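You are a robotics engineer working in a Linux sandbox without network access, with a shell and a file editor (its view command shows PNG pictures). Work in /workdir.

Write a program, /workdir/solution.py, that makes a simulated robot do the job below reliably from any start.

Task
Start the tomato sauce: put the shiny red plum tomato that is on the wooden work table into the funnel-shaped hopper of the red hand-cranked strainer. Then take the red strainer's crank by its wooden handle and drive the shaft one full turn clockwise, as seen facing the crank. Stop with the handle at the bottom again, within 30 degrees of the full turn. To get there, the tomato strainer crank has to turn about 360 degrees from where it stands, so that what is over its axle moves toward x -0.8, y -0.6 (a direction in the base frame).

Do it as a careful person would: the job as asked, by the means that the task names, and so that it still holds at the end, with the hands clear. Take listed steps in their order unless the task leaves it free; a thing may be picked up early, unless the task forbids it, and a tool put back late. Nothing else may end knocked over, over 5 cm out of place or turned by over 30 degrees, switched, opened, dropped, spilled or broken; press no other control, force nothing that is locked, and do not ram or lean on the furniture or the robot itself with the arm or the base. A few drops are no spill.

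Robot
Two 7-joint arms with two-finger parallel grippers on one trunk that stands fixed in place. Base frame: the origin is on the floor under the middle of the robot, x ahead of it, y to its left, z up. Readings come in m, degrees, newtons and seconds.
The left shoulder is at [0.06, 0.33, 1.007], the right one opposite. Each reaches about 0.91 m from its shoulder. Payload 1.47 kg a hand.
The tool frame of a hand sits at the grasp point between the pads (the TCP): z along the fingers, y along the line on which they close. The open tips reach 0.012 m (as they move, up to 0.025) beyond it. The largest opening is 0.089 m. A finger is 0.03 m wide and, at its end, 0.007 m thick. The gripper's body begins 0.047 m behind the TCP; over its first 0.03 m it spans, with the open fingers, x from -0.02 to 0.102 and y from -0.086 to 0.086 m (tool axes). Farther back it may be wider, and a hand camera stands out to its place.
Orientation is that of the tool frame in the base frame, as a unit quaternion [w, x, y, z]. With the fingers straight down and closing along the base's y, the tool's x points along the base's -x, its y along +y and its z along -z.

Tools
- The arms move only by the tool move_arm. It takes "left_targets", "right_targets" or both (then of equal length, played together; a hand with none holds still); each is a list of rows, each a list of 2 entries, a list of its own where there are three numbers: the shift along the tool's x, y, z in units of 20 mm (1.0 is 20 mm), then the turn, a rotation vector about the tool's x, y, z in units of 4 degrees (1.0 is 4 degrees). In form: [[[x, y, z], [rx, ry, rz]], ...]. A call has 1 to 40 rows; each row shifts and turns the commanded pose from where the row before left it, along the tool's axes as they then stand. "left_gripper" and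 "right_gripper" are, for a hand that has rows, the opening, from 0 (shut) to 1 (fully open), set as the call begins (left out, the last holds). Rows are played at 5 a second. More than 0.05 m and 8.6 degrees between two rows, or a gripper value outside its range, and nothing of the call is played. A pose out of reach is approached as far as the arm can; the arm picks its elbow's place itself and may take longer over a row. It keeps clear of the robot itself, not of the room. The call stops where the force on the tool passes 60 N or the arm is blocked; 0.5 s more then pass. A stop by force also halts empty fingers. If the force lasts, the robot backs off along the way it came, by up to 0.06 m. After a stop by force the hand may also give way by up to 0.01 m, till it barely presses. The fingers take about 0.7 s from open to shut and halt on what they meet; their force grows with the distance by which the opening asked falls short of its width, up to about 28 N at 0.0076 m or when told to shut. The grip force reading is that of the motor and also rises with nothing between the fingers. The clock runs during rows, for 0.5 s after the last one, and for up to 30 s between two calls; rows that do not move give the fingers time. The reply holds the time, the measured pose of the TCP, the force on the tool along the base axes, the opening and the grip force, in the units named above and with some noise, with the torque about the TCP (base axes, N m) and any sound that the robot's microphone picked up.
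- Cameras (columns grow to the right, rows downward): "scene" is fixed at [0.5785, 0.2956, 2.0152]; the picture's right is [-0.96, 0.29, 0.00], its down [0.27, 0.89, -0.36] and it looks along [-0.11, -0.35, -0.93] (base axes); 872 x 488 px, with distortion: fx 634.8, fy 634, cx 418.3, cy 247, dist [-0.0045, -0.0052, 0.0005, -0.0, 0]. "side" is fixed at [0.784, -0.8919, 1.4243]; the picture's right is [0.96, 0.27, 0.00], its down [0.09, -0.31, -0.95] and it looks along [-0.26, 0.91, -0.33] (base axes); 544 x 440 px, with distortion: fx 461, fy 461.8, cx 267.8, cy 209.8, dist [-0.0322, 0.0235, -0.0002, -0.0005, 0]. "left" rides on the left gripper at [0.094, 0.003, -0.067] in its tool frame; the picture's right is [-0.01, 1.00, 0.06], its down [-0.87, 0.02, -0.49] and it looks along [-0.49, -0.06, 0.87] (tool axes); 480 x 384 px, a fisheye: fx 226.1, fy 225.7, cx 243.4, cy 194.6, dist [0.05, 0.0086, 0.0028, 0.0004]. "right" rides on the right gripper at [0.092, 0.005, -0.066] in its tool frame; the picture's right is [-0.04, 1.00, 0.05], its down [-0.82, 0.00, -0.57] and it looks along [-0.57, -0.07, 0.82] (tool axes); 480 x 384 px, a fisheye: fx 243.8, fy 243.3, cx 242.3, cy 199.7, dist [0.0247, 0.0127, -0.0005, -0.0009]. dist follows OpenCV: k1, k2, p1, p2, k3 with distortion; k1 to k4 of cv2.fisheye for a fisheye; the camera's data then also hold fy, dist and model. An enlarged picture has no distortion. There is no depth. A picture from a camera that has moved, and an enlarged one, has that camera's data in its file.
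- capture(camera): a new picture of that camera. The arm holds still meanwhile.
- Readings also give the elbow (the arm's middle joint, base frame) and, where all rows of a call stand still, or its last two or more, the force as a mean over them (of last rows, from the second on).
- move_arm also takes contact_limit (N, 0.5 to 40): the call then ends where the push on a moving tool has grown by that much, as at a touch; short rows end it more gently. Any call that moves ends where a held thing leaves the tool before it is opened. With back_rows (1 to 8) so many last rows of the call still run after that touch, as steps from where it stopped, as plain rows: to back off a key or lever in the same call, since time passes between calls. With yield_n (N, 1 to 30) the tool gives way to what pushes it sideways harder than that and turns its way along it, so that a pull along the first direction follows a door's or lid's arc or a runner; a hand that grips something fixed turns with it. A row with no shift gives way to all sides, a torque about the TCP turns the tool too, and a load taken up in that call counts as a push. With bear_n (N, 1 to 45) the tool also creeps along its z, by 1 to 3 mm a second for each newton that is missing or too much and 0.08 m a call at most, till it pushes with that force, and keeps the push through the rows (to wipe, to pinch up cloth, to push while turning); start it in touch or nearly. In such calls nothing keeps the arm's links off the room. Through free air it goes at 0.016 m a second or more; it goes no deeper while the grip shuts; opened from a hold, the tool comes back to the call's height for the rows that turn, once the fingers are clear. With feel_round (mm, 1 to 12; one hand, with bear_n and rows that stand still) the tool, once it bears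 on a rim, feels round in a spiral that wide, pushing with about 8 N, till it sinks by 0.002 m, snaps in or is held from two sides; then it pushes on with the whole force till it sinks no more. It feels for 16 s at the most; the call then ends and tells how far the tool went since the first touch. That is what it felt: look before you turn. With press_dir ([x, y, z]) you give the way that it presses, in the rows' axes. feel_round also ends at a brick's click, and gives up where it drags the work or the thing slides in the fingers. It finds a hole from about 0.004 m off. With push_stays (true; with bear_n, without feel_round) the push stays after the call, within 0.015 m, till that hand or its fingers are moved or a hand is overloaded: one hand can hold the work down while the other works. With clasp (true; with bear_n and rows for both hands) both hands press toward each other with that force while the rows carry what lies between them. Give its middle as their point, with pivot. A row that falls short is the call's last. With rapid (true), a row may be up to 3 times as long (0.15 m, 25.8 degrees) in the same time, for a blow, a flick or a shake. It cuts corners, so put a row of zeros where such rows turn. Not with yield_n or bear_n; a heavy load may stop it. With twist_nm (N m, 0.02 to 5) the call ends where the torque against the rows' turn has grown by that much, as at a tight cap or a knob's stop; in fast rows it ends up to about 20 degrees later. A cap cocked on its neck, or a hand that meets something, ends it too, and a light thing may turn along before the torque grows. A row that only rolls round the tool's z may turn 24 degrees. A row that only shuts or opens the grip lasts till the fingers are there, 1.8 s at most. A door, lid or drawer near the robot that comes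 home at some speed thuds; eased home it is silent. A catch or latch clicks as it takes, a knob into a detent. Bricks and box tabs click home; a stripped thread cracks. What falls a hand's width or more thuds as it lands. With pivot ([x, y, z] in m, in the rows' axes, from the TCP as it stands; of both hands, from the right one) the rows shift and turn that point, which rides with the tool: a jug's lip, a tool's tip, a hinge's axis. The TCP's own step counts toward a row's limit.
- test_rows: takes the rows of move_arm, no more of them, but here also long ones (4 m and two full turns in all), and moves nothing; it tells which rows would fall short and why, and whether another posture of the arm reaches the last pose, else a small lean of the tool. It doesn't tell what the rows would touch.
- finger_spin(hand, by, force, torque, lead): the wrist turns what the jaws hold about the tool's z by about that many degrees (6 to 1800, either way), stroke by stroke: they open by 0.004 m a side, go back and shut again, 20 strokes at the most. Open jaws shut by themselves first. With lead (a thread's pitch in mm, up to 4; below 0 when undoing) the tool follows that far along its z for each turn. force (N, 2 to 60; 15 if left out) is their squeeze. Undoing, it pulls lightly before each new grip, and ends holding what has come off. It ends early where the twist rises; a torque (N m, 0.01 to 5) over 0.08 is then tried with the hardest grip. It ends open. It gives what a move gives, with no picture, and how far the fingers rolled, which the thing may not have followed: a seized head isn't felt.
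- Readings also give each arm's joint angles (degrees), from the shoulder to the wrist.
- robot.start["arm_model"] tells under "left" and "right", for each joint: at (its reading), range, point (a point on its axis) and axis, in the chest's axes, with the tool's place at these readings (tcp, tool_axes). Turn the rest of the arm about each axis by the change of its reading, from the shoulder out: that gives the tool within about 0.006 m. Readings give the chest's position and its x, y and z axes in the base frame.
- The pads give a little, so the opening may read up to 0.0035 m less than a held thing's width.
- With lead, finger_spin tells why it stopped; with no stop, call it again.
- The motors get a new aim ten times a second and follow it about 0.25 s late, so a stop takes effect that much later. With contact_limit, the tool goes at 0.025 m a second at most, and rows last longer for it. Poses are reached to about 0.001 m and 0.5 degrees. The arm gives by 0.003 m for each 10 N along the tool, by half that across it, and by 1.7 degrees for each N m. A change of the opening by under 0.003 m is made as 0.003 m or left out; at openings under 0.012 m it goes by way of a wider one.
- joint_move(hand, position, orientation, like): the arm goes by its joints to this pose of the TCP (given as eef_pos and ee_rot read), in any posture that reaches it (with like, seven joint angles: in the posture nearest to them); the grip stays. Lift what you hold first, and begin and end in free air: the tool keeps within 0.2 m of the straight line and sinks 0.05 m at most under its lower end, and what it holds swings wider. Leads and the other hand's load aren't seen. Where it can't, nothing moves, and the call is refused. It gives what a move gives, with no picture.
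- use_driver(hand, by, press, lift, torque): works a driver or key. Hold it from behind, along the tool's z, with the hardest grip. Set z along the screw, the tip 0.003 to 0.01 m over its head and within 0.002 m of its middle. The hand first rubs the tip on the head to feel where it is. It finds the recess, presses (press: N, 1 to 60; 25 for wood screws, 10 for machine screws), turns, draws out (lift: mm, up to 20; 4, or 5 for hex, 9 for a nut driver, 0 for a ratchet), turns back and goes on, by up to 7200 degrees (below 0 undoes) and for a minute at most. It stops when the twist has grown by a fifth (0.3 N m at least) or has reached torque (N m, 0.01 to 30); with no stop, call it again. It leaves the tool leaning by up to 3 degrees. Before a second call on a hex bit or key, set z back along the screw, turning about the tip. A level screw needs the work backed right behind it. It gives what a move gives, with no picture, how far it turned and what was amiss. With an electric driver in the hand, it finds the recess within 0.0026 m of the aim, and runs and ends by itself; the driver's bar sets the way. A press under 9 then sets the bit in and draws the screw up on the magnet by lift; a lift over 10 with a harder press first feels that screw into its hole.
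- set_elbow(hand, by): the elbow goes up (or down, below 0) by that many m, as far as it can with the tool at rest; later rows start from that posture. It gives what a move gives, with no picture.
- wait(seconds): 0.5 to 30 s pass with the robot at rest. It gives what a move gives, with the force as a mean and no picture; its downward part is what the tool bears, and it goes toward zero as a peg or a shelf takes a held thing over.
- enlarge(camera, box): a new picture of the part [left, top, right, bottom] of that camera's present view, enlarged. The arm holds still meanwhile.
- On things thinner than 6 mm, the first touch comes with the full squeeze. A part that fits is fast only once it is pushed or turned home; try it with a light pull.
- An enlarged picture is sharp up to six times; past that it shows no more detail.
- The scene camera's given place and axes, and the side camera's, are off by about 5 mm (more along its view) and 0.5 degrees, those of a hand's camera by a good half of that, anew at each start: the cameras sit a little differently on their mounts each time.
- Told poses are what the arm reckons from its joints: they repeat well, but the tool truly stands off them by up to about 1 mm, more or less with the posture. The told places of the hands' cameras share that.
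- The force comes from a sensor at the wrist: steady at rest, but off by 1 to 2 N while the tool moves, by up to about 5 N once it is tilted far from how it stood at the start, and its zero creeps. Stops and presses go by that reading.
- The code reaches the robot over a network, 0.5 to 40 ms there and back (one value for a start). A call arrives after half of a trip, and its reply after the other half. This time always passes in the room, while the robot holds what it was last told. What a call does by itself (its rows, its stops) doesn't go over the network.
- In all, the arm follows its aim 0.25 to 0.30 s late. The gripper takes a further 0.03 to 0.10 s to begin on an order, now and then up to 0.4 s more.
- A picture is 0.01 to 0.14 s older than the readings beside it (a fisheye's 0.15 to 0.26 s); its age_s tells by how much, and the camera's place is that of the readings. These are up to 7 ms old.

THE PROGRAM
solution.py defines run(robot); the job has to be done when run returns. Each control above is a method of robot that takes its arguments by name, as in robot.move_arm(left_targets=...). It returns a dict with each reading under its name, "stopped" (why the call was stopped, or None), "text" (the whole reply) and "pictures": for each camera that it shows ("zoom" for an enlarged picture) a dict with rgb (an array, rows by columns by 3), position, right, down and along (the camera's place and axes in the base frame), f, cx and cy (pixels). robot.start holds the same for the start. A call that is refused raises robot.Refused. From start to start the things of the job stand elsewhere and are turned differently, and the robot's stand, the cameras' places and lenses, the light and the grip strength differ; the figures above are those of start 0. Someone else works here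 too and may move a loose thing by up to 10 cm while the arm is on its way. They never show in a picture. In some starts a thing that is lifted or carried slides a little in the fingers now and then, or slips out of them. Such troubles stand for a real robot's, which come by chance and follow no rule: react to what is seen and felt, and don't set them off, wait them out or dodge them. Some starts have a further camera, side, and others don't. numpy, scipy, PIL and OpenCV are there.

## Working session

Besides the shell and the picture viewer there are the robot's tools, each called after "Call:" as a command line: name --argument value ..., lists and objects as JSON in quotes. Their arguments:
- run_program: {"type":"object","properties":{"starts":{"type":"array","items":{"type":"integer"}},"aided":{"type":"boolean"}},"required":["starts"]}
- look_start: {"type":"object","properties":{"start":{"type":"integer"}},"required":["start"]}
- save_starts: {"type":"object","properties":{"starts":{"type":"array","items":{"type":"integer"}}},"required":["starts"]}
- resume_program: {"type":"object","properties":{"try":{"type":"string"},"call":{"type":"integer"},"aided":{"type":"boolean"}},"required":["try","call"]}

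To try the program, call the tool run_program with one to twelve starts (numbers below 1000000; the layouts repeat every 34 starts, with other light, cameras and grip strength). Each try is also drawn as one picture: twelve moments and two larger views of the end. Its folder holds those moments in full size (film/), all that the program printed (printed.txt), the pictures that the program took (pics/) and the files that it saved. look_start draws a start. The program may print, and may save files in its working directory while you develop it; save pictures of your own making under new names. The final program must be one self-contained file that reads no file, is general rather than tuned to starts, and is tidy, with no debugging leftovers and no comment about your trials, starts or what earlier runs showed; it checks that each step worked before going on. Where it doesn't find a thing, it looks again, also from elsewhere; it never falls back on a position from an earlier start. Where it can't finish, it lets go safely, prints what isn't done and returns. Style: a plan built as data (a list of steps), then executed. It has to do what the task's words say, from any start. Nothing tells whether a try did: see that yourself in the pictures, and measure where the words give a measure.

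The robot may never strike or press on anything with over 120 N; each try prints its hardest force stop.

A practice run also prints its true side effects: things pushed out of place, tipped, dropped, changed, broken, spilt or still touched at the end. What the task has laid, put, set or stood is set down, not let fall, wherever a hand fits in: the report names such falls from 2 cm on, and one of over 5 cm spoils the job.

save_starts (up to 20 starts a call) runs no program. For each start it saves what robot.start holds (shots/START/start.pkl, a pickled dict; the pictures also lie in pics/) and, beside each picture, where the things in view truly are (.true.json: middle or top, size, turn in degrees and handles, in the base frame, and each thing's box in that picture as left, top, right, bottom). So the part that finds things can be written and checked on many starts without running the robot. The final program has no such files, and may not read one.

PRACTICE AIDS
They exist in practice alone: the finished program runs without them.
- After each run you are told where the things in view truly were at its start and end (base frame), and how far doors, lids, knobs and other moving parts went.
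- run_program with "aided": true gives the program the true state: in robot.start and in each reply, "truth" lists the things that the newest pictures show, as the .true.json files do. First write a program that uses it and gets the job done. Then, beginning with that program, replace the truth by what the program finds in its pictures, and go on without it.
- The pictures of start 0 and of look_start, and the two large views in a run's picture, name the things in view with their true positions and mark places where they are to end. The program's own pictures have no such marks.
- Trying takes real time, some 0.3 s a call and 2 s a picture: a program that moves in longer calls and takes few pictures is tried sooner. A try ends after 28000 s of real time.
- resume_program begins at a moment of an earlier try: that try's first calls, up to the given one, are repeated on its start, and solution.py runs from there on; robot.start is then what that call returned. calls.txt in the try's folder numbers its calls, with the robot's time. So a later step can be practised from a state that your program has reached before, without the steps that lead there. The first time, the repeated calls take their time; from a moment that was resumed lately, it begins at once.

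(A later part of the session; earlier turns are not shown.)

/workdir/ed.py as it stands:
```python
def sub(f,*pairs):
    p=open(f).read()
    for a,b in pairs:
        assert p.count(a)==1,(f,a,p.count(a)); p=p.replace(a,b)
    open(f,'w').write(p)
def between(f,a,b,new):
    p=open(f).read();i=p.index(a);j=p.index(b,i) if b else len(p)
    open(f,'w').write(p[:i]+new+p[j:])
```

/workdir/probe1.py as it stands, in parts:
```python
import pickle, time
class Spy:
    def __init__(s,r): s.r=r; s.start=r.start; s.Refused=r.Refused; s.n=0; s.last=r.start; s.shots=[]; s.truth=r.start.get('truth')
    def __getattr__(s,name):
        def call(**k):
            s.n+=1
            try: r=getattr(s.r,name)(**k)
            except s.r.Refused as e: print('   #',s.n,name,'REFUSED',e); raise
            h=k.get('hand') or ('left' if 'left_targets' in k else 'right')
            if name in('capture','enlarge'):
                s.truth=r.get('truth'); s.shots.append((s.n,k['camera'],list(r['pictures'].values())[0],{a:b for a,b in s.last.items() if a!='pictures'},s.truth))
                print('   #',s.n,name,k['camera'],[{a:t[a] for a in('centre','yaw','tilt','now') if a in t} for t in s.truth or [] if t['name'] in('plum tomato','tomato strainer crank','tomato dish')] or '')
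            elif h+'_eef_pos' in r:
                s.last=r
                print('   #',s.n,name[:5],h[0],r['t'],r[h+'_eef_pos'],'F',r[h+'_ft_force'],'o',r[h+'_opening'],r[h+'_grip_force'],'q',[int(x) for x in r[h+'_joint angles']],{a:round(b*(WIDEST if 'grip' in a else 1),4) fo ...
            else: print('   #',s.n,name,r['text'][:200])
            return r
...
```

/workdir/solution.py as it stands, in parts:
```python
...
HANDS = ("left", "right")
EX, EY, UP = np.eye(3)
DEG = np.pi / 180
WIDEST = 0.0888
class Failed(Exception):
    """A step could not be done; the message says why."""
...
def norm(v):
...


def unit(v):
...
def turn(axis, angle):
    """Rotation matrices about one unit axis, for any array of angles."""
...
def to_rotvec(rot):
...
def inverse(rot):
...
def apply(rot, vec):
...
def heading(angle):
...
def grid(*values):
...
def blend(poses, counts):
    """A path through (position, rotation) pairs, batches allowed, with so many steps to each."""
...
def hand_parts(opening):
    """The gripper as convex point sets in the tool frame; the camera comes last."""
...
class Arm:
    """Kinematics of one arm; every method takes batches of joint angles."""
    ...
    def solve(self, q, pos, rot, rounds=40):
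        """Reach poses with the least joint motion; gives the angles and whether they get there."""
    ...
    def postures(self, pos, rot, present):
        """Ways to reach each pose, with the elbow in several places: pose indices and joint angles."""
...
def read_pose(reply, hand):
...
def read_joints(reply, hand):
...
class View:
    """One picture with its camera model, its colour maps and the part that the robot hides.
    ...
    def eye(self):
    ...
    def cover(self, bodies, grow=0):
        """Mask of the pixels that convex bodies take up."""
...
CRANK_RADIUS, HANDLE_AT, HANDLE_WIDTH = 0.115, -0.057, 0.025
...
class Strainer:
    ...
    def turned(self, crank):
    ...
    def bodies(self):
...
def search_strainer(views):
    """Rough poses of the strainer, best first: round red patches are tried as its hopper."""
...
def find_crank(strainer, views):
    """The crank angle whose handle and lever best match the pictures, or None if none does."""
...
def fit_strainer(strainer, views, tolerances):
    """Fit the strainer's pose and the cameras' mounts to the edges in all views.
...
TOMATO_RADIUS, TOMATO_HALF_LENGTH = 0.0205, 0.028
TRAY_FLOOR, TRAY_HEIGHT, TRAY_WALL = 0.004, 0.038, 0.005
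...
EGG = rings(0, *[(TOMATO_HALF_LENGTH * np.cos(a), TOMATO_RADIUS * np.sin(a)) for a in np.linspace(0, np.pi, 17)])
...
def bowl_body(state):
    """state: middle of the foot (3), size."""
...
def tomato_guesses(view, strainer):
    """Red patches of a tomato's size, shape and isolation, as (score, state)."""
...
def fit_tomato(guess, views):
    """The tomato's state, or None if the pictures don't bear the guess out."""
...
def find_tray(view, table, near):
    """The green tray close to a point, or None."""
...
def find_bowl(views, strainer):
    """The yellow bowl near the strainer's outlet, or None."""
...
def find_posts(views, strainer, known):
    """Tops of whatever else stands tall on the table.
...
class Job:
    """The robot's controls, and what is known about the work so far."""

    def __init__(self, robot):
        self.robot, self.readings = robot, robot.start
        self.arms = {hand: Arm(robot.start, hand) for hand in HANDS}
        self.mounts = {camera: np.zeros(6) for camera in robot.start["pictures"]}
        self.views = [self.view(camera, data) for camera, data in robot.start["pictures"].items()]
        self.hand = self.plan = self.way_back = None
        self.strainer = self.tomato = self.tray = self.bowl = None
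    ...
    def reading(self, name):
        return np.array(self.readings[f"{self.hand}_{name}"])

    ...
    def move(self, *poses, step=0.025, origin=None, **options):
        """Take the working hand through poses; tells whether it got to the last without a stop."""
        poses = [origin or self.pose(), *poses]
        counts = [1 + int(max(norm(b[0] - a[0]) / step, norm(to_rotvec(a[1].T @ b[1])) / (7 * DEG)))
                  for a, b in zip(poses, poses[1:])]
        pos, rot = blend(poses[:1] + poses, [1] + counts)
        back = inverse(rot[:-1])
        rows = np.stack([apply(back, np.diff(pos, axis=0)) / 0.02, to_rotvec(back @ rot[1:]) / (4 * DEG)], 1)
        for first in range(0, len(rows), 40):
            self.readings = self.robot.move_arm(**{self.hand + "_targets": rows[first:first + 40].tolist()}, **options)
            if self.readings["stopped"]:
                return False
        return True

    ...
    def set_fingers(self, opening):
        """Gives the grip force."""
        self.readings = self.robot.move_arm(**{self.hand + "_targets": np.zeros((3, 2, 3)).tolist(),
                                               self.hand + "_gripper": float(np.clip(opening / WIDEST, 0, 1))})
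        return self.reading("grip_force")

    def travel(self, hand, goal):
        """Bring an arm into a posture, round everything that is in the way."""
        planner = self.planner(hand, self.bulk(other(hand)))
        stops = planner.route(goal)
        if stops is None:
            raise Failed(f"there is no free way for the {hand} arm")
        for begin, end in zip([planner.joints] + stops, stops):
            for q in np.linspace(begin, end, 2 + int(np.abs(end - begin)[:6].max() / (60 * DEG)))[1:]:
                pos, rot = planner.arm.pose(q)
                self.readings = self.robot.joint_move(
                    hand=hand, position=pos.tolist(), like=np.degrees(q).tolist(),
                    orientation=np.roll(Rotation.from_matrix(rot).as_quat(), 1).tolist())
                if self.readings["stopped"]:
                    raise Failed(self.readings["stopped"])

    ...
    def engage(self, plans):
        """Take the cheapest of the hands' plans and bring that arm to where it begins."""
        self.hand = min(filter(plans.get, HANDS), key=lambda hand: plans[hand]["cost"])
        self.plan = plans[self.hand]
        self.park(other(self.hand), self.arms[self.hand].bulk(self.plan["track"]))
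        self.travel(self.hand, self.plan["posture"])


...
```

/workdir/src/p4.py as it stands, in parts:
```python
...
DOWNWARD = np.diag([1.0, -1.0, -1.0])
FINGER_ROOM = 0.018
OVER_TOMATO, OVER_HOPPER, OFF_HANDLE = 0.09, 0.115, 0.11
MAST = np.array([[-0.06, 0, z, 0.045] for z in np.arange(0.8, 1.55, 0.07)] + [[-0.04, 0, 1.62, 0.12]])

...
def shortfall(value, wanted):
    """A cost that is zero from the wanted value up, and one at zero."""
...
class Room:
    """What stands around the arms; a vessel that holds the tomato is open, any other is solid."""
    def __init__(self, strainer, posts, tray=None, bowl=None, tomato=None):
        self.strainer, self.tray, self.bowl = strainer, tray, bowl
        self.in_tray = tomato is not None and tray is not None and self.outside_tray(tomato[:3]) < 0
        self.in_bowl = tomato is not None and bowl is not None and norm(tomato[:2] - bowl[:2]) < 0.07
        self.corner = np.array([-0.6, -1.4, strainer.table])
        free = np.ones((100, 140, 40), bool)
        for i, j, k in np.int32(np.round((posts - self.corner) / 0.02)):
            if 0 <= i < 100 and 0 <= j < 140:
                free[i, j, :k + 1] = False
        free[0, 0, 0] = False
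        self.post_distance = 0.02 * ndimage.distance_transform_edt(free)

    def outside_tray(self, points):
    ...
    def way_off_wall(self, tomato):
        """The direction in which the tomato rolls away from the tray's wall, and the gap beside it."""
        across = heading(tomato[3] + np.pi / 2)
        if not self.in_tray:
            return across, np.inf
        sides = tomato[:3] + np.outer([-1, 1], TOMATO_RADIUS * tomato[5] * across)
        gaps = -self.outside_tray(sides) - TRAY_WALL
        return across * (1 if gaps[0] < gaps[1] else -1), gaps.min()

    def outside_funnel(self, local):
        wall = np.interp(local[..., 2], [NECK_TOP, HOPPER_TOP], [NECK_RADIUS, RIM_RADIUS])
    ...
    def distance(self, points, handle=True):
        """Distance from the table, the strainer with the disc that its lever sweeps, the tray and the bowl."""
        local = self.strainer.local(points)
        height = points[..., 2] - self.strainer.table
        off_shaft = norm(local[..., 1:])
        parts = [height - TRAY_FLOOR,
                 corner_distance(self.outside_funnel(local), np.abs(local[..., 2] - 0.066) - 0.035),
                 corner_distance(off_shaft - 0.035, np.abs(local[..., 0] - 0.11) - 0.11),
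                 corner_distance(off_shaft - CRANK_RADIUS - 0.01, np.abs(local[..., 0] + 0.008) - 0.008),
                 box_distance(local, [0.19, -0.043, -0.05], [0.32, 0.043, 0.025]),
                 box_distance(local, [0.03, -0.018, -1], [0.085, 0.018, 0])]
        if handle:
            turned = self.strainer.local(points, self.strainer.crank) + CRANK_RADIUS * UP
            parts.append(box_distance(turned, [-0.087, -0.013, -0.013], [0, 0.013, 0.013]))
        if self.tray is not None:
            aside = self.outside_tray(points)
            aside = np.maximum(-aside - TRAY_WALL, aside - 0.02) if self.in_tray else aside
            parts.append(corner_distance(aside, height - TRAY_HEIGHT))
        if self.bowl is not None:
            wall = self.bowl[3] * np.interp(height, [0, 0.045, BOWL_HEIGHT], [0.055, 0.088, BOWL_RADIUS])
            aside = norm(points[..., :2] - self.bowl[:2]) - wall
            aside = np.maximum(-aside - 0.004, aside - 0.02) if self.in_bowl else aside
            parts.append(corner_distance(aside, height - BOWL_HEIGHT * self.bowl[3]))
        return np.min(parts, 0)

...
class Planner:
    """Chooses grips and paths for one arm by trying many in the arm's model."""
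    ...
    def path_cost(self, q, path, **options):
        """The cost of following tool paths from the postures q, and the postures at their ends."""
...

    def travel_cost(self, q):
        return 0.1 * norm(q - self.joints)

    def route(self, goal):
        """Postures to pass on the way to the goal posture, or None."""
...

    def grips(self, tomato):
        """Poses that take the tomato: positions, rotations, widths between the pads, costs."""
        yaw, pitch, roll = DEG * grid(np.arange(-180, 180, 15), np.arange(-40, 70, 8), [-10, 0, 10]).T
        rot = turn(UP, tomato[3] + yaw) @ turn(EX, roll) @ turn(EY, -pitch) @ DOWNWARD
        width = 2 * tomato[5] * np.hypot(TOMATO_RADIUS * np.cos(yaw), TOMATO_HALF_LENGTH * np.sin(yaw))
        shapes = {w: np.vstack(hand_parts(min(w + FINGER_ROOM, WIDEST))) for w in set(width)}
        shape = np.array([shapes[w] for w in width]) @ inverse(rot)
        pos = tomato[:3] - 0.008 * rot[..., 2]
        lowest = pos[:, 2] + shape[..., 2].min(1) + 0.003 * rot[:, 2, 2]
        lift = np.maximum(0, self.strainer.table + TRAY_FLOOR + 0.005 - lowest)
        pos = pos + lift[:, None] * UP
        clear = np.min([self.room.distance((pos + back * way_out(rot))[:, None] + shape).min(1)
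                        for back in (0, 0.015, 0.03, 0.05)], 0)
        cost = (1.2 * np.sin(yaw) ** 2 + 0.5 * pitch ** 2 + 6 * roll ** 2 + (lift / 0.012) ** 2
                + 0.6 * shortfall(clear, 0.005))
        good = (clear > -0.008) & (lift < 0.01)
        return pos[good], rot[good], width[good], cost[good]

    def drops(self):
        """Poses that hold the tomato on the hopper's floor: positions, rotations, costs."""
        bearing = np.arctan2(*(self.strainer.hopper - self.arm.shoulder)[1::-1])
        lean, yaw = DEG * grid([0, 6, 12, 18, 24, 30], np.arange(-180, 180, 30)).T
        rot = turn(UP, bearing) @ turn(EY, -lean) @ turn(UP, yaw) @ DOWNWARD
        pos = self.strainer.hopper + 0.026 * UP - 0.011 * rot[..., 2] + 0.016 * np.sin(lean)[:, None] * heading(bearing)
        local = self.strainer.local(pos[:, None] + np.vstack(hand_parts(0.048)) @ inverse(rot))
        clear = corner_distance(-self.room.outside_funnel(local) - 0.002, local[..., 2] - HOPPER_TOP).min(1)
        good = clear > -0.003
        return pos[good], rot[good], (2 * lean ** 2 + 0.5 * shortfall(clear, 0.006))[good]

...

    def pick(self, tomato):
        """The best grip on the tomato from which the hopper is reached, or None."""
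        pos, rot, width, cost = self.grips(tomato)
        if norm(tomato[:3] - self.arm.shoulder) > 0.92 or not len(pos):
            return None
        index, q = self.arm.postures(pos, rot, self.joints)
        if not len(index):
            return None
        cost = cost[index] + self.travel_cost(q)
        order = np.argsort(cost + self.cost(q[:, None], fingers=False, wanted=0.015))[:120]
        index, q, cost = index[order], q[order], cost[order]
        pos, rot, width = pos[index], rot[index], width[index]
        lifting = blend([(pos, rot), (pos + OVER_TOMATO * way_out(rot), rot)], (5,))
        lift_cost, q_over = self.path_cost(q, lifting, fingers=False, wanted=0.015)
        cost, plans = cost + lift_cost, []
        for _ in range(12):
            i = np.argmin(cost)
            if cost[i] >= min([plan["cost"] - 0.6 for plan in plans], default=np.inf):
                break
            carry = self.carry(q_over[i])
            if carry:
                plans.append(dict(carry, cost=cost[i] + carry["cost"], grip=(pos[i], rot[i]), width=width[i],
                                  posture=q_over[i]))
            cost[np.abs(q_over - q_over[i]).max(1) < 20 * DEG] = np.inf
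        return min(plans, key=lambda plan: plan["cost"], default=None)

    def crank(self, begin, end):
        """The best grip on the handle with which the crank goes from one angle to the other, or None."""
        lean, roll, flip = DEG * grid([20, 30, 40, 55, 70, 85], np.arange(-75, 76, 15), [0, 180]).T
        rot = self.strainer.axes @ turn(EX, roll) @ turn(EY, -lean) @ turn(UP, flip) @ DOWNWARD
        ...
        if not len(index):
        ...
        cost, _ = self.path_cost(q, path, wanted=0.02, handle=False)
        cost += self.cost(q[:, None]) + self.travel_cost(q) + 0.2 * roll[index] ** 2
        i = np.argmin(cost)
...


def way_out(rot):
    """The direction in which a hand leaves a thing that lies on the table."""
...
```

```bash
cd /workdir && export OMP_NUM_THREADS=1 OPENBLAS_NUM_THREADS=1; python - <<'E'
from ed import *
sub('src/p4.py',
('''        self.in_tray = tomato is not None''','''        self.floor = strainer.table + TRAY_FLOOR if tomato is None else tomato[2] - TOMATO_RADIUS * tomato[5]
        self.in_tray = tomato is not None'''),
('''        height = points[..., 2] - self.strainer.table
''','''        height = points[..., 2] - self.floor + TRAY_FLOOR
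'''),
('''            aside = np.maximum(-aside - TRAY_WALL, aside - 0.02) if self.in_tray else aside
''','''            aside = np.maximum(-aside, aside - 0.02) if self.in_tray else aside - TRAY_WALL
'''),
('''        gaps = -self.outside_tray(sides) - TRAY_WALL
        return across * (1 if gaps[0] < gaps[1] else -1), gaps.min()
''','''        gaps = -self.outside_tray(sides)
        inward = unit((self.tray[:3] - tomato[:3]) * [1, 1, 0])
        return unit(across * np.sign(gaps[1] - gaps[0]) + inward), gaps.min()
'''),
('''    def travel_cost(self, q):
        return 0.1 * norm(q - self.joints)

''',''),
('''self.cost(q[:, None]) + self.travel_cost(q) + 0.2''','''self.cost(q[:, None]) + 0.1 * norm(q - self.joints) + 0.2'''),
('''    def pick(self, tomato):
        """The best grip on the tomato from which the hopper is reached, or None."""
''','''    def roll(self, tomato, way):
        """The best path on which the shut fingertips roll the tomato along a direction, or None."""
        yaw, pitch = DEG * grid(np.arange(-180, 180, 15), np.arange(0, 70, 8)).T
        rot = turn(UP, tomato[3] + yaw) @ turn(EY, -pitch) @ DOWNWARD
        edge = apply(rot, np.outer(pitch > 0, -0.013 * EX) + 0.024 * UP)
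        touch = tomato[:3] + TOMATO_RADIUS * tomato[5] * UP - 0.007 * way - edge
        index, q = self.arm.postures(touch + OVER_ROLL * way_out(rot), rot, self.joints)
        if not len(index):
            return None
        touch, rot = touch[index], rot[index]
        stops = [touch + OVER_ROLL * way_out(rot), touch - 0.004 * UP, touch + ROLL_STROKE * way]
        cost, _ = self.path_cost(q, blend([(pos, rot) for pos in stops], (3, 2)), fingers=False, wanted=0.015)
        cost += 0.5 * np.sin(yaw[index]) ** 2 + 0.6 * norm(q - self.joints)
        i = np.argmin(cost)
        return dict(posture=q[i], touch=(touch[i], rot[i])) if np.isfinite(cost[i]) else None

    def pick(self, tomato, reluctance):
        """The best grip on the tomato from which the hopper is reached, or None.

        reluctance is the cost of each radian that the joints have to go to get there.
        """
'''),
('''cost = cost[index] + self.travel_cost(q)''','''cost = cost[index] + reluctance * norm(q - self.joints)'''),
('''OVER_TOMATO, OVER_HOPPER, OFF_HANDLE = 0.09, 0.115, 0.11
''','''OVER_TOMATO, OVER_ROLL, OVER_HOPPER, OFF_HANDLE = 0.09, 0.05, 0.115, 0.11
ROLL_STROKE = 0.04
'''))
between('src/p4.py','    def grips(self','    def drops(self','''    def grips(self, tomato):
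        """Poses that take the tomato: positions, rotations, widths between the pads, costs."""
        yaws = [yaw for yaw in range(-180, 180, 12) if abs(np.sin(yaw * DEG)) < 0.88]
        yaw, pitch, roll = DEG * grid(yaws, np.arange(-32, 70, 8), [-10, 0, 10]).T
        rot = turn(UP, tomato[3] + yaw) @ turn(EX, roll) @ turn(EY, -pitch) @ DOWNWARD
        width = 2 * tomato[5] * np.hypot(TOMATO_RADIUS * np.cos(yaw), TOMATO_HALF_LENGTH * np.sin(yaw))
        shapes = {w: np.vstack(hand_parts(min(w + FINGER_ROOM, WIDEST))) for w in set(width)}
        shape = np.array([shapes[w] for w in width]) @ inverse(rot)
        pos = tomato[:3] - 0.009 * rot[..., 2]
        lowest = pos[:, 2] + shape[..., 2].min(1) + 0.003 * rot[:, 2, 2]
        lift = np.maximum(0, self.room.floor + 0.005 - lowest)
        aside = np.linspace(-0.006, 0.006, 5)[:, None]
        pos = pos + lift[:, None] * UP + aside[..., None] * rot[..., 1]
        clear = np.min([self.room.distance((pos + back * way_out(rot))[..., None, :] + shape).min(-1)
                        for back in (0, 0.01, 0.02, 0.04)], 0)
        squeeze = 0.7 * shortfall(clear, 0.005) + 0.2 * (aside / 0.006) ** 2
        best = np.argmin(squeeze, 0), np.arange(len(rot))
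        cost = (1.2 * np.sin(yaw) ** 2 + np.where(pitch < 0.3, 1.5, 0.5) * (pitch - 0.3) ** 2 + 6 * roll ** 2
                + (lift / 0.02) ** 2 + squeeze[best])
        good = (clear[best] > -0.006) & (lift < 0.01)
        return pos[best][good], rot[good], width[good], cost[good]

''')
E
cat > src/p5.py <<'E'
# ---------------------------------------------------------------- the robot's controls

def other(hand):
    return HANDS[1 - HANDS.index(hand)]


class Job:
    """The robot's controls, and what is known about the work so far."""

    def __init__(self, robot):
        self.robot, self.readings = robot, robot.start
        self.arms = {hand: Arm(robot.start, hand) for hand in HANDS}
        self.mounts = {camera: np.zeros(6) for camera in robot.start["pictures"]}
        self.views = [self.view(camera, data) for camera, data in robot.start["pictures"].items()]
        self.swings = itertools.cycle([50 * DEG, 0, 85 * DEG])
        self.strainer = self.tomato = self.tray = self.bowl = self.posts = None
        self.strainer_views, self.decoys = [], []
        self.hand = self.plan = self.crank_goal = None
        self.fingers = WIDEST
        self.trail, self.retreat = [], None

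    def view(self, camera, data):
        return View(data, camera, self.mounts, self.arms, self.readings)

    def look(self, camera):
        return self.view(camera, self.robot.capture(camera=camera)["pictures"][camera])

    def look_around(self):
        """Pictures from all cameras, taken since the last motion."""
        self.views = self.views or [self.look(camera) for camera in self.mounts]
        return self.views

    def pose(self):
        return read_pose(self.readings, self.hand)

    def reading(self, name):
        return np.array(self.readings[f"{self.hand}_{name}"])

    def room(self, with_tray=True):
        return Room(self.strainer, self.posts, self.tray if with_tray else None, self.bowl, self.tomato)

    def planner(self, hand, in_the_way=(), with_tray=True):
        return Planner(self.arms[hand], read_joints(self.readings, hand), self.room(with_tray),
                       np.vstack([MAST, *in_the_way]))

    def bulk(self, hand):
        return self.arms[hand].bulk(read_joints(self.readings, hand))

    def note(self, reply):
        """Keep the readings of a motion; tells whether it ran to its end."""
        self.readings, self.views = reply, []
        return not reply["stopped"]

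    def move(self, *poses, step=0.025, origin=None, **options):
        """Take the working hand through poses; tells whether it got to the last without a stop."""
        poses = [origin or self.pose(), *poses]
        counts = [1 + int(max(norm(b[0] - a[0]) / step, norm(to_rotvec(a[1].T @ b[1])) / (7 * DEG)))
                  for a, b in zip(poses, poses[1:])]
        pos, rot = blend(poses[:1] + poses, [1] + counts)
        back = inverse(rot[:-1])
        rows = np.stack([apply(back, np.diff(pos, axis=0)) / 0.02, to_rotvec(back @ rot[1:]) / (4 * DEG)], 1)
        return all(self.note(self.robot.move_arm(**{self.hand + "_targets": part.tolist()}, **options))
                   for part in np.split(rows, range(40, len(rows), 40)))

    def go(self, *poses, **options):
        """Like move, for ways that should be free."""
        if not self.move(*poses, **options):
            raise Failed(self.readings["stopped"])
        if norm(self.pose()[0] - poses[-1][0]) > 0.008:
            raise Failed("the hand fell short of its aim")

    def set_fingers(self, opening):
        """Gives the grip force."""
        self.fingers = float(np.clip(opening, 0, WIDEST))
        self.note(self.robot.move_arm(**{self.hand + "_targets": np.zeros((3, 2, 3)).tolist(),
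                                         self.hand + "_gripper": self.fingers / WIDEST}))
        return self.reading("grip_force")

    def travel(self, hand, goal):
        """Bring an arm into a posture, round everything that is known to be in the way."""
        stops = self.planner(hand, self.bulk(other(hand))).route(goal) if self.strainer else [goal]
        if stops is None:
            raise Failed(f"there is no free way for the {hand} arm")
        for begin, end in zip([read_joints(self.readings, hand)] + stops, stops):
            for q in np.linspace(begin, end, 2 + int(np.abs(end - begin)[:6].max() / (60 * DEG)))[1:]:
                pos, rot = self.arms[hand].pose(q)
                quaternion = np.roll(Rotation.from_matrix(rot).as_quat(), 1)
                if not self.note(self.robot.joint_move(hand=hand, position=pos.tolist(),
                                                       orientation=quaternion.tolist(), like=np.degrees(q).tolist())):
                    raise Failed(self.readings["stopped"])

    def park(self, hand, needed=(), wish=None):
        """Rest an arm up high, near a posture, clear of the balls that the other arm needs."""
        planner = self.planner(hand, [*needed, *self.bulk(other(hand))])
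        pos, rot = planner.arm.pose(planner.arm.home)
        raised, _ = planner.arm.solve(planner.arm.home, pos + 0.08 * UP, rot)
        swings = np.outer(np.arange(-130, 131, 10) * DEG, np.eye(7)[0])
        rests = np.vstack([planner.joints, planner.arm.home + swings, raised + swings])
        detour = norm(rests - (planner.joints if wish is None else wish))
        best = rests[np.argmin(planner.cost(rests[:, None], wanted=0.1) + 0.3 * detour)]
        if norm(best - planner.joints) > 3 * DEG:
            self.travel(hand, best)

    def swing_aside(self):
        """Move both arms, so that their cameras see from elsewhere and they hide something else."""
        swing = next(self.swings)
        for side, (hand, arm) in zip((1, -1), self.arms.items()):
            self.travel(hand, arm.solve(arm.home + side * swing * np.sign(arm.axes[0, 2]) * np.eye(7)[0],
                                        arm.shoulder + turn(UP, side * swing) @ (arm.tcp - arm.shoulder) + 0.1 * UP,
                                        turn(UP, side * swing) @ arm.tool)[0])

    def engage(self, plans):
        """Take the cheapest of the hands' plans and bring that arm to where it begins."""
        self.hand = min(filter(plans.get, HANDS), key=lambda hand: plans[hand]["cost"])
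        self.plan = plans[self.hand]
        self.park(other(self.hand), self.arms[self.hand].bulk(self.plan["track"]) + [0, 0, 0, 0.02])
        self.travel(self.hand, self.plan["posture"])

    def let_go(self):
        """Put the tomato back if it is in the hand, then open the fingers and draw them clear."""
        trail, retreat, self.trail, self.retreat = self.trail, self.retreat, [], None
        if trail and self.reading("grip_force") > TOUCH_FORCE:
            self.move(*trail[:0:-1])
            self.move(trail[0], contact_limit=3)
        elif trail:
            return
        if retreat:
            opening, shift = retreat
            self.set_fingers(opening)
            pos, rot = self.pose()
            self.move((pos + shift, rot), step=0.015)


E
cat > src/p6.py <<'E'
# ---------------------------------------------------------------- looking for things

def find_strainer(job):
    views, fits = job.look_around(), []
    for guess in search_strainer(views)[:5]:
        job.mounts.update({camera: np.zeros(6) for camera in job.mounts})
        strainer, _ = fit_strainer(guess, views, (0.025, 0.015, 0.009))
        strainer, counts = fit_strainer(strainer.turned(find_crank(strainer, views) or 0.0), views, (0.005, 0.003))
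        shown, matched = counts.sum(0)
        fits.append((matched / max(shown, 150), strainer, dict(job.mounts)))
        if fits[-1][0] > 0.75:
            break
    share, strainer, mounts = max(fits, key=lambda fit: fit[0], default=(0, None, None))
    if share < 0.58:
        job.swing_aside()
        raise Failed("the strainer is not in the pictures")
    job.mounts.update(mounts)
    job.strainer, job.strainer_views = strainer, list(views)
    from_above = [view for view in views if view.camera != "side"]
    job.bowl = find_bowl(from_above, strainer)
    job.posts = find_posts(from_above, strainer, strainer.bodies() + ([] if job.bowl is None else [bowl_body(job.bowl)]))


def refit_strainer(job, view):
    """Improve the strainer's pose with a close picture of it."""
    views = job.strainer_views + [view]
    strainer, counts = fit_strainer(job.strainer, views, (0.008, 0.005, 0.003))
    shown, matched = counts[-1]
    if matched < max(20, 0.4 * shown) or norm(strainer.hub - job.strainer.hub) > 0.02:
        raise Failed("the close picture doesn't show the strainer where it was expected")
    job.strainer, job.strainer_views = strainer, views


def spot_tomato(job, views):
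    """The likeliest tomato in the pictures and the view that shows it, or two Nones."""
    guesses = [(score - 0.5 * any(norm(state[:3] - decoy) < 0.03 for decoy in job.decoys), state, view)
               for view in views for score, state in tomato_guesses(view, job.strainer)]
    guesses.sort(key=lambda guess: -guess[0] - unit(guess[2].eye - guess[1][:3])[2])
    for score, state, view in guesses:
        tomato = fit_tomato(state, [view]) if score > 0.45 else None
        if tomato is not None:
            job.decoys += [rival[:3] for _, rival, _ in guesses if norm(rival[:3] - tomato[:3]) > 0.15]
            return tomato, view
    return None, None


def find_tomato(job):
    job.tomato, view = spot_tomato(job, job.look_around())
    if job.tomato is None:
        job.swing_aside()
        raise Failed("the tomato is not in the pictures")
    job.tray = find_tray(view, job.strainer.table, job.tomato)


def measure_tomato(job):
    """Place the tomato and its tray from two close pictures, taken a hand's width apart."""
    pos, rot = job.pose()
    first = job.look(job.hand)
    tomato, _ = spot_tomato(job, [first])
    if tomato is None:
        job.decoys.append(job.tomato[:3])
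        raise Failed("the hand's camera shows no tomato here")
    if norm(tomato[:3] - pos) > 0.22:
        raise Failed("the tomato lies elsewhere now")
    job.go((pos + 0.06 * unit((job.arms[job.hand].shoulder - pos) * [1, 1, 0]) + 0.03 * UP, rot))
    second = job.look(job.hand)
    tomato = fit_tomato(tomato, [first, second])
    if tomato is None or tomato[2] < job.strainer.table + 0.01:
        raise Failed("the two pictures don't agree on the tomato")
    job.tomato = tomato
    steepest = max(first, second, key=lambda view: unit(view.eye - tomato[:3])[2])
    job.tray = find_tray(steepest, job.room().floor - TRAY_FLOOR, tomato)


def check_tomato_unmoved(job):
    tomato = fit_tomato(job.tomato, [job.look(job.hand)])
    if tomato is None or norm(tomato[:3] - job.tomato[:3]) > 0.006:
        raise Failed("the tomato is no longer where it was measured")


# ---------------------------------------------------------------- handling the tomato

TOUCH_FORCE, HOLD_FORCE, TOMATO_STIFFNESS = 1.2, 5.5, 2000
FINGER_STEP, FINGER_GAP = 0.0031, 0.010


def reach_tomato(job):
    plans = {hand: job.planner(hand, with_tray=False).pick(job.tomato, 0.1) for hand in HANDS}
    if not any(plans.values()):
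        raise Failed("the tomato is out of both arms' reach")
    job.engage(plans)
    if job.reading("opening") < 0.07:
        job.set_fingers(WIDEST)


def free_tomato(job):
    """Roll the tomato off the tray's wall if no finger fits between them."""
    way, gap = job.room().way_off_wall(job.tomato)
    plan = gap < FINGER_GAP and job.planner(job.hand, job.bulk(other(job.hand))).roll(job.tomato, way)
    if not plan:
        return
    touch, rot = plan["touch"]
    job.travel(job.hand, plan["posture"])
    check_tomato_unmoved(job)
    job.set_fingers(0)
    job.retreat = 0, OVER_ROLL * way_out(rot)
    job.go((touch + 0.012 * UP, rot), step=0.01, contact_limit=3)
    if job.move((touch - 0.006 * UP, rot), step=0.001, contact_limit=1.5):
        raise Failed("the fingertips didn't meet the tomato")
    job.move((job.pose()[0] + ROLL_STROKE * way, rot), step=0.002, bear_n=2, press_dir=(-UP @ rot).tolist())
    job.go((job.pose()[0] + 0.015 * UP, rot), (touch + OVER_ROLL * way_out(rot) + 0.02 * way, rot), step=0.015)
    job.retreat = None
    job.set_fingers(WIDEST)
    measure_tomato(job)


def squeeze_tomato(job):
    """Close the fingers in small steps until they hold the tomato with a gentle force."""
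    force = job.reading("grip_force")
    while force < 0.7 * HOLD_FORCE:
        if job.fingers < 0.028:
            raise Failed("the tomato is not between the fingers")
        opening = job.fingers - FINGER_STEP
        if force > TOUCH_FORCE:
            # The gripper makes no smaller step than FINGER_STEP, so a fine one goes by way of a wider opening.
            opening = job.fingers - (HOLD_FORCE - force) / TOMATO_STIFFNESS
            job.set_fingers(job.fingers + FINGER_STEP)
        force = job.set_fingers(opening)


def grip_tomato(job):
    plan = job.planner(job.hand).pick(job.tomato, 0.6)
    if not plan:
        raise Failed("no grip on the tomato is in reach")
    job.engage({job.hand: plan})
    (pos, rot), opening = plan["grip"], plan["width"] + FINGER_ROOM
    job.set_fingers(opening)
    job.retreat = opening, OVER_TOMATO * way_out(rot)
    job.go((pos + 0.05 * way_out(rot), rot), step=0.015)
    check_tomato_unmoved(job)
    if not job.move((pos, rot), step=0.003, contact_limit=3):
        if norm(job.pose()[0] - pos) > 0.004:
            raise Failed("a finger met something on the way down")
        job.go((job.pose()[0] + 0.003 * UP, rot))
    job.set_fingers(plan["width"] + FINGER_STEP)
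    squeeze_tomato(job)


def check_held(job):
    if job.reading("grip_force") < 0.4 * HOLD_FORCE and job.set_fingers(job.fingers - FINGER_STEP) < TOUCH_FORCE:
        raise Failed("the tomato has left the fingers")


def carry_tomato(job):
    pos, rot = job.pose()
    job.trail = [(pos, rot)]
    for pose in [(pos + OVER_TOMATO * way_out(rot), rot), *job.plan["path"]]:
        job.go(pose, step=0.02)
        job.trail.append(pose)
        check_held(job)


def set_tomato_down(job):
    view = job.look(job.hand)
    pos, rot = job.pose()
    view.free &= ~view.cover([pos + 0.012 * rot[:, 2] + 0.036 * unit(EGG)])
    planned = job.strainer.hopper
    refit_strainer(job, view)
    pos, rot = job.plan["drop"]
    pos = pos + job.strainer.hopper - planned
    job.go((pos + 0.085 * UP, rot), (pos + 0.04 * UP, rot), step=0.012)
    check_held(job)
    job.move((pos - 0.012 * UP, rot), step=0.002, contact_limit=3)
    if job.pose()[0][2] > pos[2] + 0.02:
        raise Failed("something stopped the hand above the hopper's floor")
    job.trail, job.retreat = [], (job.reading("opening") + 0.007, OVER_HOPPER * UP)
    job.let_go()


def check_hopper(job):
    job.set_fingers(WIDEST)
    job.look(job.hand)
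    job.tomato = None


# ---------------------------------------------------------------- working the crank

HANDLE_OPENING = 0.055


def reach_handle(job):
    if job.crank_goal is None:
        job.crank_goal = np.clip(job.strainer.crank, -10 * DEG, 10 * DEG) + 362 * DEG
    plans = {hand: job.planner(hand).crank(job.strainer.crank, job.crank_goal) for hand in HANDS}
    if not any(plans.values()):
        raise Failed("neither arm can follow the handle round")
    job.engage(plans)


def grip_handle(job):
    job.set_fingers(HANDLE_OPENING)
    refit_strainer(job, job.look(job.hand))
    handle, rot = job.strainer.handle(job.strainer.crank), job.pose()[1]
    job.go((handle - 0.045 * rot[:, 2], rot), step=0.015)
    job.retreat = HANDLE_OPENING, -OFF_HANDLE * rot[:, 2]
    job.go((handle, rot), step=0.005, contact_limit=5)
    job.set_fingers(0)
    check_handle_held(job)


def check_handle_held(job):
    if abs(job.reading("opening") - HANDLE_WIDTH) > 0.007:
        raise Failed("the handle is not between the fingers")


def turn_crank(job):
    aim, rot = job.pose()
    offset = aim - job.strainer.handle(job.strainer.crank)
    while abs(job.crank_goal - job.strainer.crank) > DEG:
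        left = job.crank_goal - job.strainer.crank
        angles = job.strainer.crank + np.linspace(0, left / np.ceil(abs(left) / (48 * DEG)), 10)[1:]
        points = job.strainer.handle(angles) + offset
        job.go(*[(point, rot) for point in points], origin=(aim, rot))
        check_handle_held(job)
        job.strainer, aim = job.strainer.turned(angles[-1]), points[-1]


def release_handle(job):
    job.let_go()
    print(find_crank(job.strainer, job.look_around()))


def clear_hands(job):
    job.park(job.hand, wish=job.arms[job.hand].home)


# ---------------------------------------------------------------- the plan

# Each step: its name, its function, and the step to go back to if it fails.
PLAN = [
    ("find the strainer", find_strainer, find_strainer),
    ("find the tomato", find_tomato, find_tomato),
    ("reach over the tomato", reach_tomato, find_tomato),
    ("measure the tomato", measure_tomato, find_tomato),
    ("make room for the fingers", free_tomato, find_tomato),
    ("grip the tomato", grip_tomato, find_tomato),
    ("carry the tomato to the hopper", carry_tomato, find_tomato),
    ("set the tomato down in the hopper", set_tomato_down, find_tomato),
    ("see the tomato lie in the hopper", check_hopper, find_tomato),
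    ("reach for the handle", reach_handle, reach_handle),
    ("grip the handle", grip_handle, reach_handle),
    ("turn the crank once", turn_crank, reach_handle),
    ("leave the handle at the bottom", release_handle, reach_handle),
    ("take the hands away", clear_hands, clear_hands),
]
TRIES = 4


def run(robot):
    job = Job(robot)
    names, actions, fallbacks = zip(*PLAN)
    failures, at = [0] * len(PLAN), 0
    while at < len(PLAN):
        try:
            actions[at](job)
            at += 1
        except (Failed, robot.Refused) as why:
            print(f"Could not {names[at]}: {why}")
            job.let_go()
            failures[at] += 1
            if failures[at] == TRIES:
                print("Not done: " + "; ".join(names[at:]) + ".")
                return
            at = actions.index(fallbacks[at])
    print("The tomato is in the hopper and the crank has made one full turn.")
E
cat > probe2.py <<'E'
_run=run;_init=Job.__init__;JOB=[]
def __i(s,r): _init(s,r);JOB.append(s)
Job.__init__=__i
def _wrap(f):
    def g(job):
        t=time.process_time();print('>>',f.__name__)
        f(job);n=f.__name__;o=''
        if n in('find_strainer','set_tomato_down','grip_handle','see_crank'): o=job.strainer.state
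        if n in('find_tomato','measure_tomato','free_tomato') and job.tomato is not None: o=(job.tomato,job.tray,'gap %.4f'%job.room().way_off_wall(job.tomato)[1])
        if n in('reach_tomato','grip_tomato'): R=job.plan['grip'][1];o='cost %.2f tilt %d off %d width %.4f local %s'%(job.plan['cost'],np.arccos(-R[2,2])/DEG,np.arcsin(abs(R[:,1]@heading(job.tomato[3])))/DEG,job.plan['width'],(job.tomato[:3]-job.plan['grip'][0])@R)
        if n=='reach_handle': o='cost %.2f'%job.plan['cost']
        print('<< %.1fs'%(time.process_time()-t),o)
    return g
_w={f:_wrap(f) for _,f,_ in PLAN};PLAN=[(n,_w[f],_w[b]) for n,f,b in PLAN]
def run(robot):
    np.set_printoptions(suppress=True,linewidth=200,precision=4)
    robot=Spy(robot)
    try: _run(robot)
    finally:
        job=JOB[-1]
        pickle.dump(dict(start=robot.start,shots=robot.shots,S=job.strainer and job.strainer.state,mounts=job.mounts),open('log.pkl','wb'))
E
python - <<'E'
from ed import *
sub('probe1.py',('import pickle, time\n','''import pickle, time, builtins
def print(*a):
    with open('trace.txt','a') as f: builtins.print(*a,file=f)
    if not str(a[0]).startswith(('   #','>>','<<')): builtins.print(*a)
'''))
E
cat > mk.sh <<'E'
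cd /workdir; cat src/p*.py probe1.py probe2.py > solution.py; python -c "import solution"
E
sh mk.sh
```

```text
(no output)
```

Call:
run_program --starts '[0,19,29,33]' --aided true

```text
start 0: the program ran to its end; ended at 162 s after 79 calls; force stops 0; side effects: none; picture: runs/009_start0/film.png
truly, at the start (base frame, m): plum tomato middle [0.828, -0.204, 0.881], turned -136.0 degrees; tomato strainer hopper top [0.513, 0.084, 1.066], turned 40.0 degrees; tomato strainer crank middle [0.448, 0.163, 0.948], turned to 0.0 degrees (shut 0.0, open 360.0)
truly, at the end (base frame, m): plum tomato middle [0.512, 0.088, 1.085], turned -89.0 degrees; tomato strainer hopper top [0.513, 0.084, 1.066], turned 40.0 degrees; tomato strainer crank middle [0.401, 0.125, 1.091], turned to 225.2 degrees (shut 0.0, open 360.0); nutcracker lever middle [0.774, 0.238, 1.029], turned to -0.0 degrees (shut 0.0, open 85.0)
truly, parts that move: tomato strainer crank turns from 0 (shut) to 360 (open) degrees: 0 at the start, 0 to 225.9 on the way, 225.2 at the end; nutcracker lever turns from 0 (shut) to 85 (open) degrees: -0 at the start, -0 to -0 on the way, -0 at the end
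Could not turn the crank once: the hand fell short of its aim
Could not grip the handle: the hand fell short of its aim
Could not grip the handle: the hand fell short of its aim
Could not grip the handle: the hand fell short of its aim
Could not turn the crank once: the hand fell short of its aim
Could not grip the handle: the handle is not between the fingers
Not done: grip the handle; turn the crank once; leave the handle at the bottom; take the hands away.

start 19: the program ran to its end; ended at 174 s after 93 calls; force stops 0; side effects: none; picture: runs/009_start19/film.png
truly, at the start (base frame, m): plum tomato middle [0.542, -0.547, 0.875], turned -175.0 degrees; tomato strainer hopper top [0.478, -0.187, 1.061], turned 7.0 degrees; tomato strainer crank middle [0.466, -0.086, 0.942], turned to 0.0 degrees (shut 0.0, open 360.0)
truly, at the end (base frame, m): plum tomato middle [0.479, -0.183, 1.078], turned -142.0 degrees; tomato strainer hopper top [0.478, -0.187, 1.061], turned 7.0 degrees; tomato strainer crank middle [0.409, -0.092, 1.089], turned to 222.2 degrees (shut 0.0, open 360.0); nutcracker lever middle [0.781, -0.198, 1.023], turned to -0.0 degrees (shut 0.0, open 85.0)
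truly, parts that move: tomato strainer crank turns from 0 (shut) to 360 (open) degrees: 0 at the start, -0.3 to 223.5 on the way, 222.2 at the end; nutcracker lever turns from 0 (shut) to 85 (open) degrees: -0 at the start, -0 to -0 on the way, -0 at the end
Could not turn the crank once: the hand fell short of its aim
Could not grip the handle: the handle is not between the fingers
Could not grip the handle: the handle is not between the fingers
Could not grip the handle: the handle is not between the fingers
Could not grip the handle: the handle is not between the fingers
Not done: grip the handle; turn the crank once; leave the handle at the bottom; take the hands away.

start 29: the program ran to its end; ended at 212 s after 134 calls; force stops 0; side effects: none; picture: runs/009_start29/film.png
truly, at the start (base frame, m): plum tomato middle [0.388, -0.855, 0.891], turned 178.0 degrees; tomato strainer hopper top [0.407, -0.297, 1.077], turned -5.0 degrees; tomato strainer crank middle [0.415, -0.195, 0.959], turned to 0.0 degrees (shut 0.0, open 360.0)
truly, at the end (base frame, m): plum tomato middle [0.409, -0.3, 1.094], turned -176.0 degrees; tomato strainer hopper top [0.407, -0.297, 1.077], turned -5.0 degrees; tomato strainer crank middle [0.417, -0.195, 1.128], turned to 178.8 degrees (shut 0.0, open 360.0); nutcracker lever middle [0.702, -0.368, 1.04], turned to -0.0 degrees (shut 0.0, open 85.0)
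truly, parts that move: tomato strainer crank turns from 0 (shut) to 360 (open) degrees: 0 at the start, 0 to 178.8 on the way, 178.8 at the end; nutcracker lever turns from 0 (shut) to 85 (open) degrees: -0 at the start, -0 to -0 on the way, -0 at the end; citrus press lever turns from 0 (shut) to 72 (open) degrees: 0 at the start, 0 to 0 on the way, 0 at the end
Could not grip the tomato: a finger met something on the way down
Could not make room for the fingers: the tomato is no longer where it was measured
Could not grip the tomato: a finger met something on the way down
Could not turn the crank once: the hand fell short of its aim
Could not grip the handle: the handle is not between the fingers
Could not grip the handle: the handle is not between the fingers
Could not grip the handle: the handle is not between the fingers
Could not grip the handle: the handle is not between the fingers
Not done: grip the handle; turn the crank once; leave the handle at the bottom; take the hands away.

start 33: the program ran to its end; ended at 195 s after 106 calls; force stops 0; side effects: none; picture: runs/009_start33/film.png
truly, at the start (base frame, m): plum tomato middle [0.836, -0.296, 0.881], turned -138.0 degrees; tomato strainer hopper top [0.516, 0.077, 1.066], turned 39.0 degrees; tomato strainer crank middle [0.452, 0.157, 0.948], turned to 0.0 degrees (shut 0.0, open 360.0)
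truly, at the end (base frame, m): plum tomato middle [0.512, 0.071, 1.086], turned -69.0 degrees; tomato strainer hopper top [0.516, 0.077, 1.066], turned 39.0 degrees; tomato strainer crank middle [0.495, 0.19, 1.097], turned to 140.2 degrees (shut 0.0, open 360.0); nutcracker lever middle [0.78, 0.227, 1.029], turned to -0.0 degrees (shut 0.0, open 85.0)
truly, parts that move: tomato strainer crank turns from 0 (shut) to 360 (open) degrees: 0 at the start, -0.8 to 140.2 on the way, 140.2 at the end; nutcracker lever turns from 0 (shut) to 85 (open) degrees: -0 at the start, -0 to -0 on the way, -0 at the end
Could not grip the tomato: a finger met something on the way down
Could not turn the crank once: the hand fell short of its aim
Could not grip the handle: the hand fell short of its aim
Could not grip the handle: the hand fell short of its aim
Could not turn the crank once: the hand fell short of its aim
Could not grip the handle: stopped in row 4 (left hand): the force on the tool changed by as much as was asked; the commanded pose now lies on the row's line, as far along as the tool got
Could not grip the handle: stopped in row 3 (left hand): the force on the tool changed by as much as was asked; the commanded pose now lies on the row's line, as far along as the tool got
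Not done: grip the handle; turn the crank once; leave the handle at the bottom; take the hands away.
```

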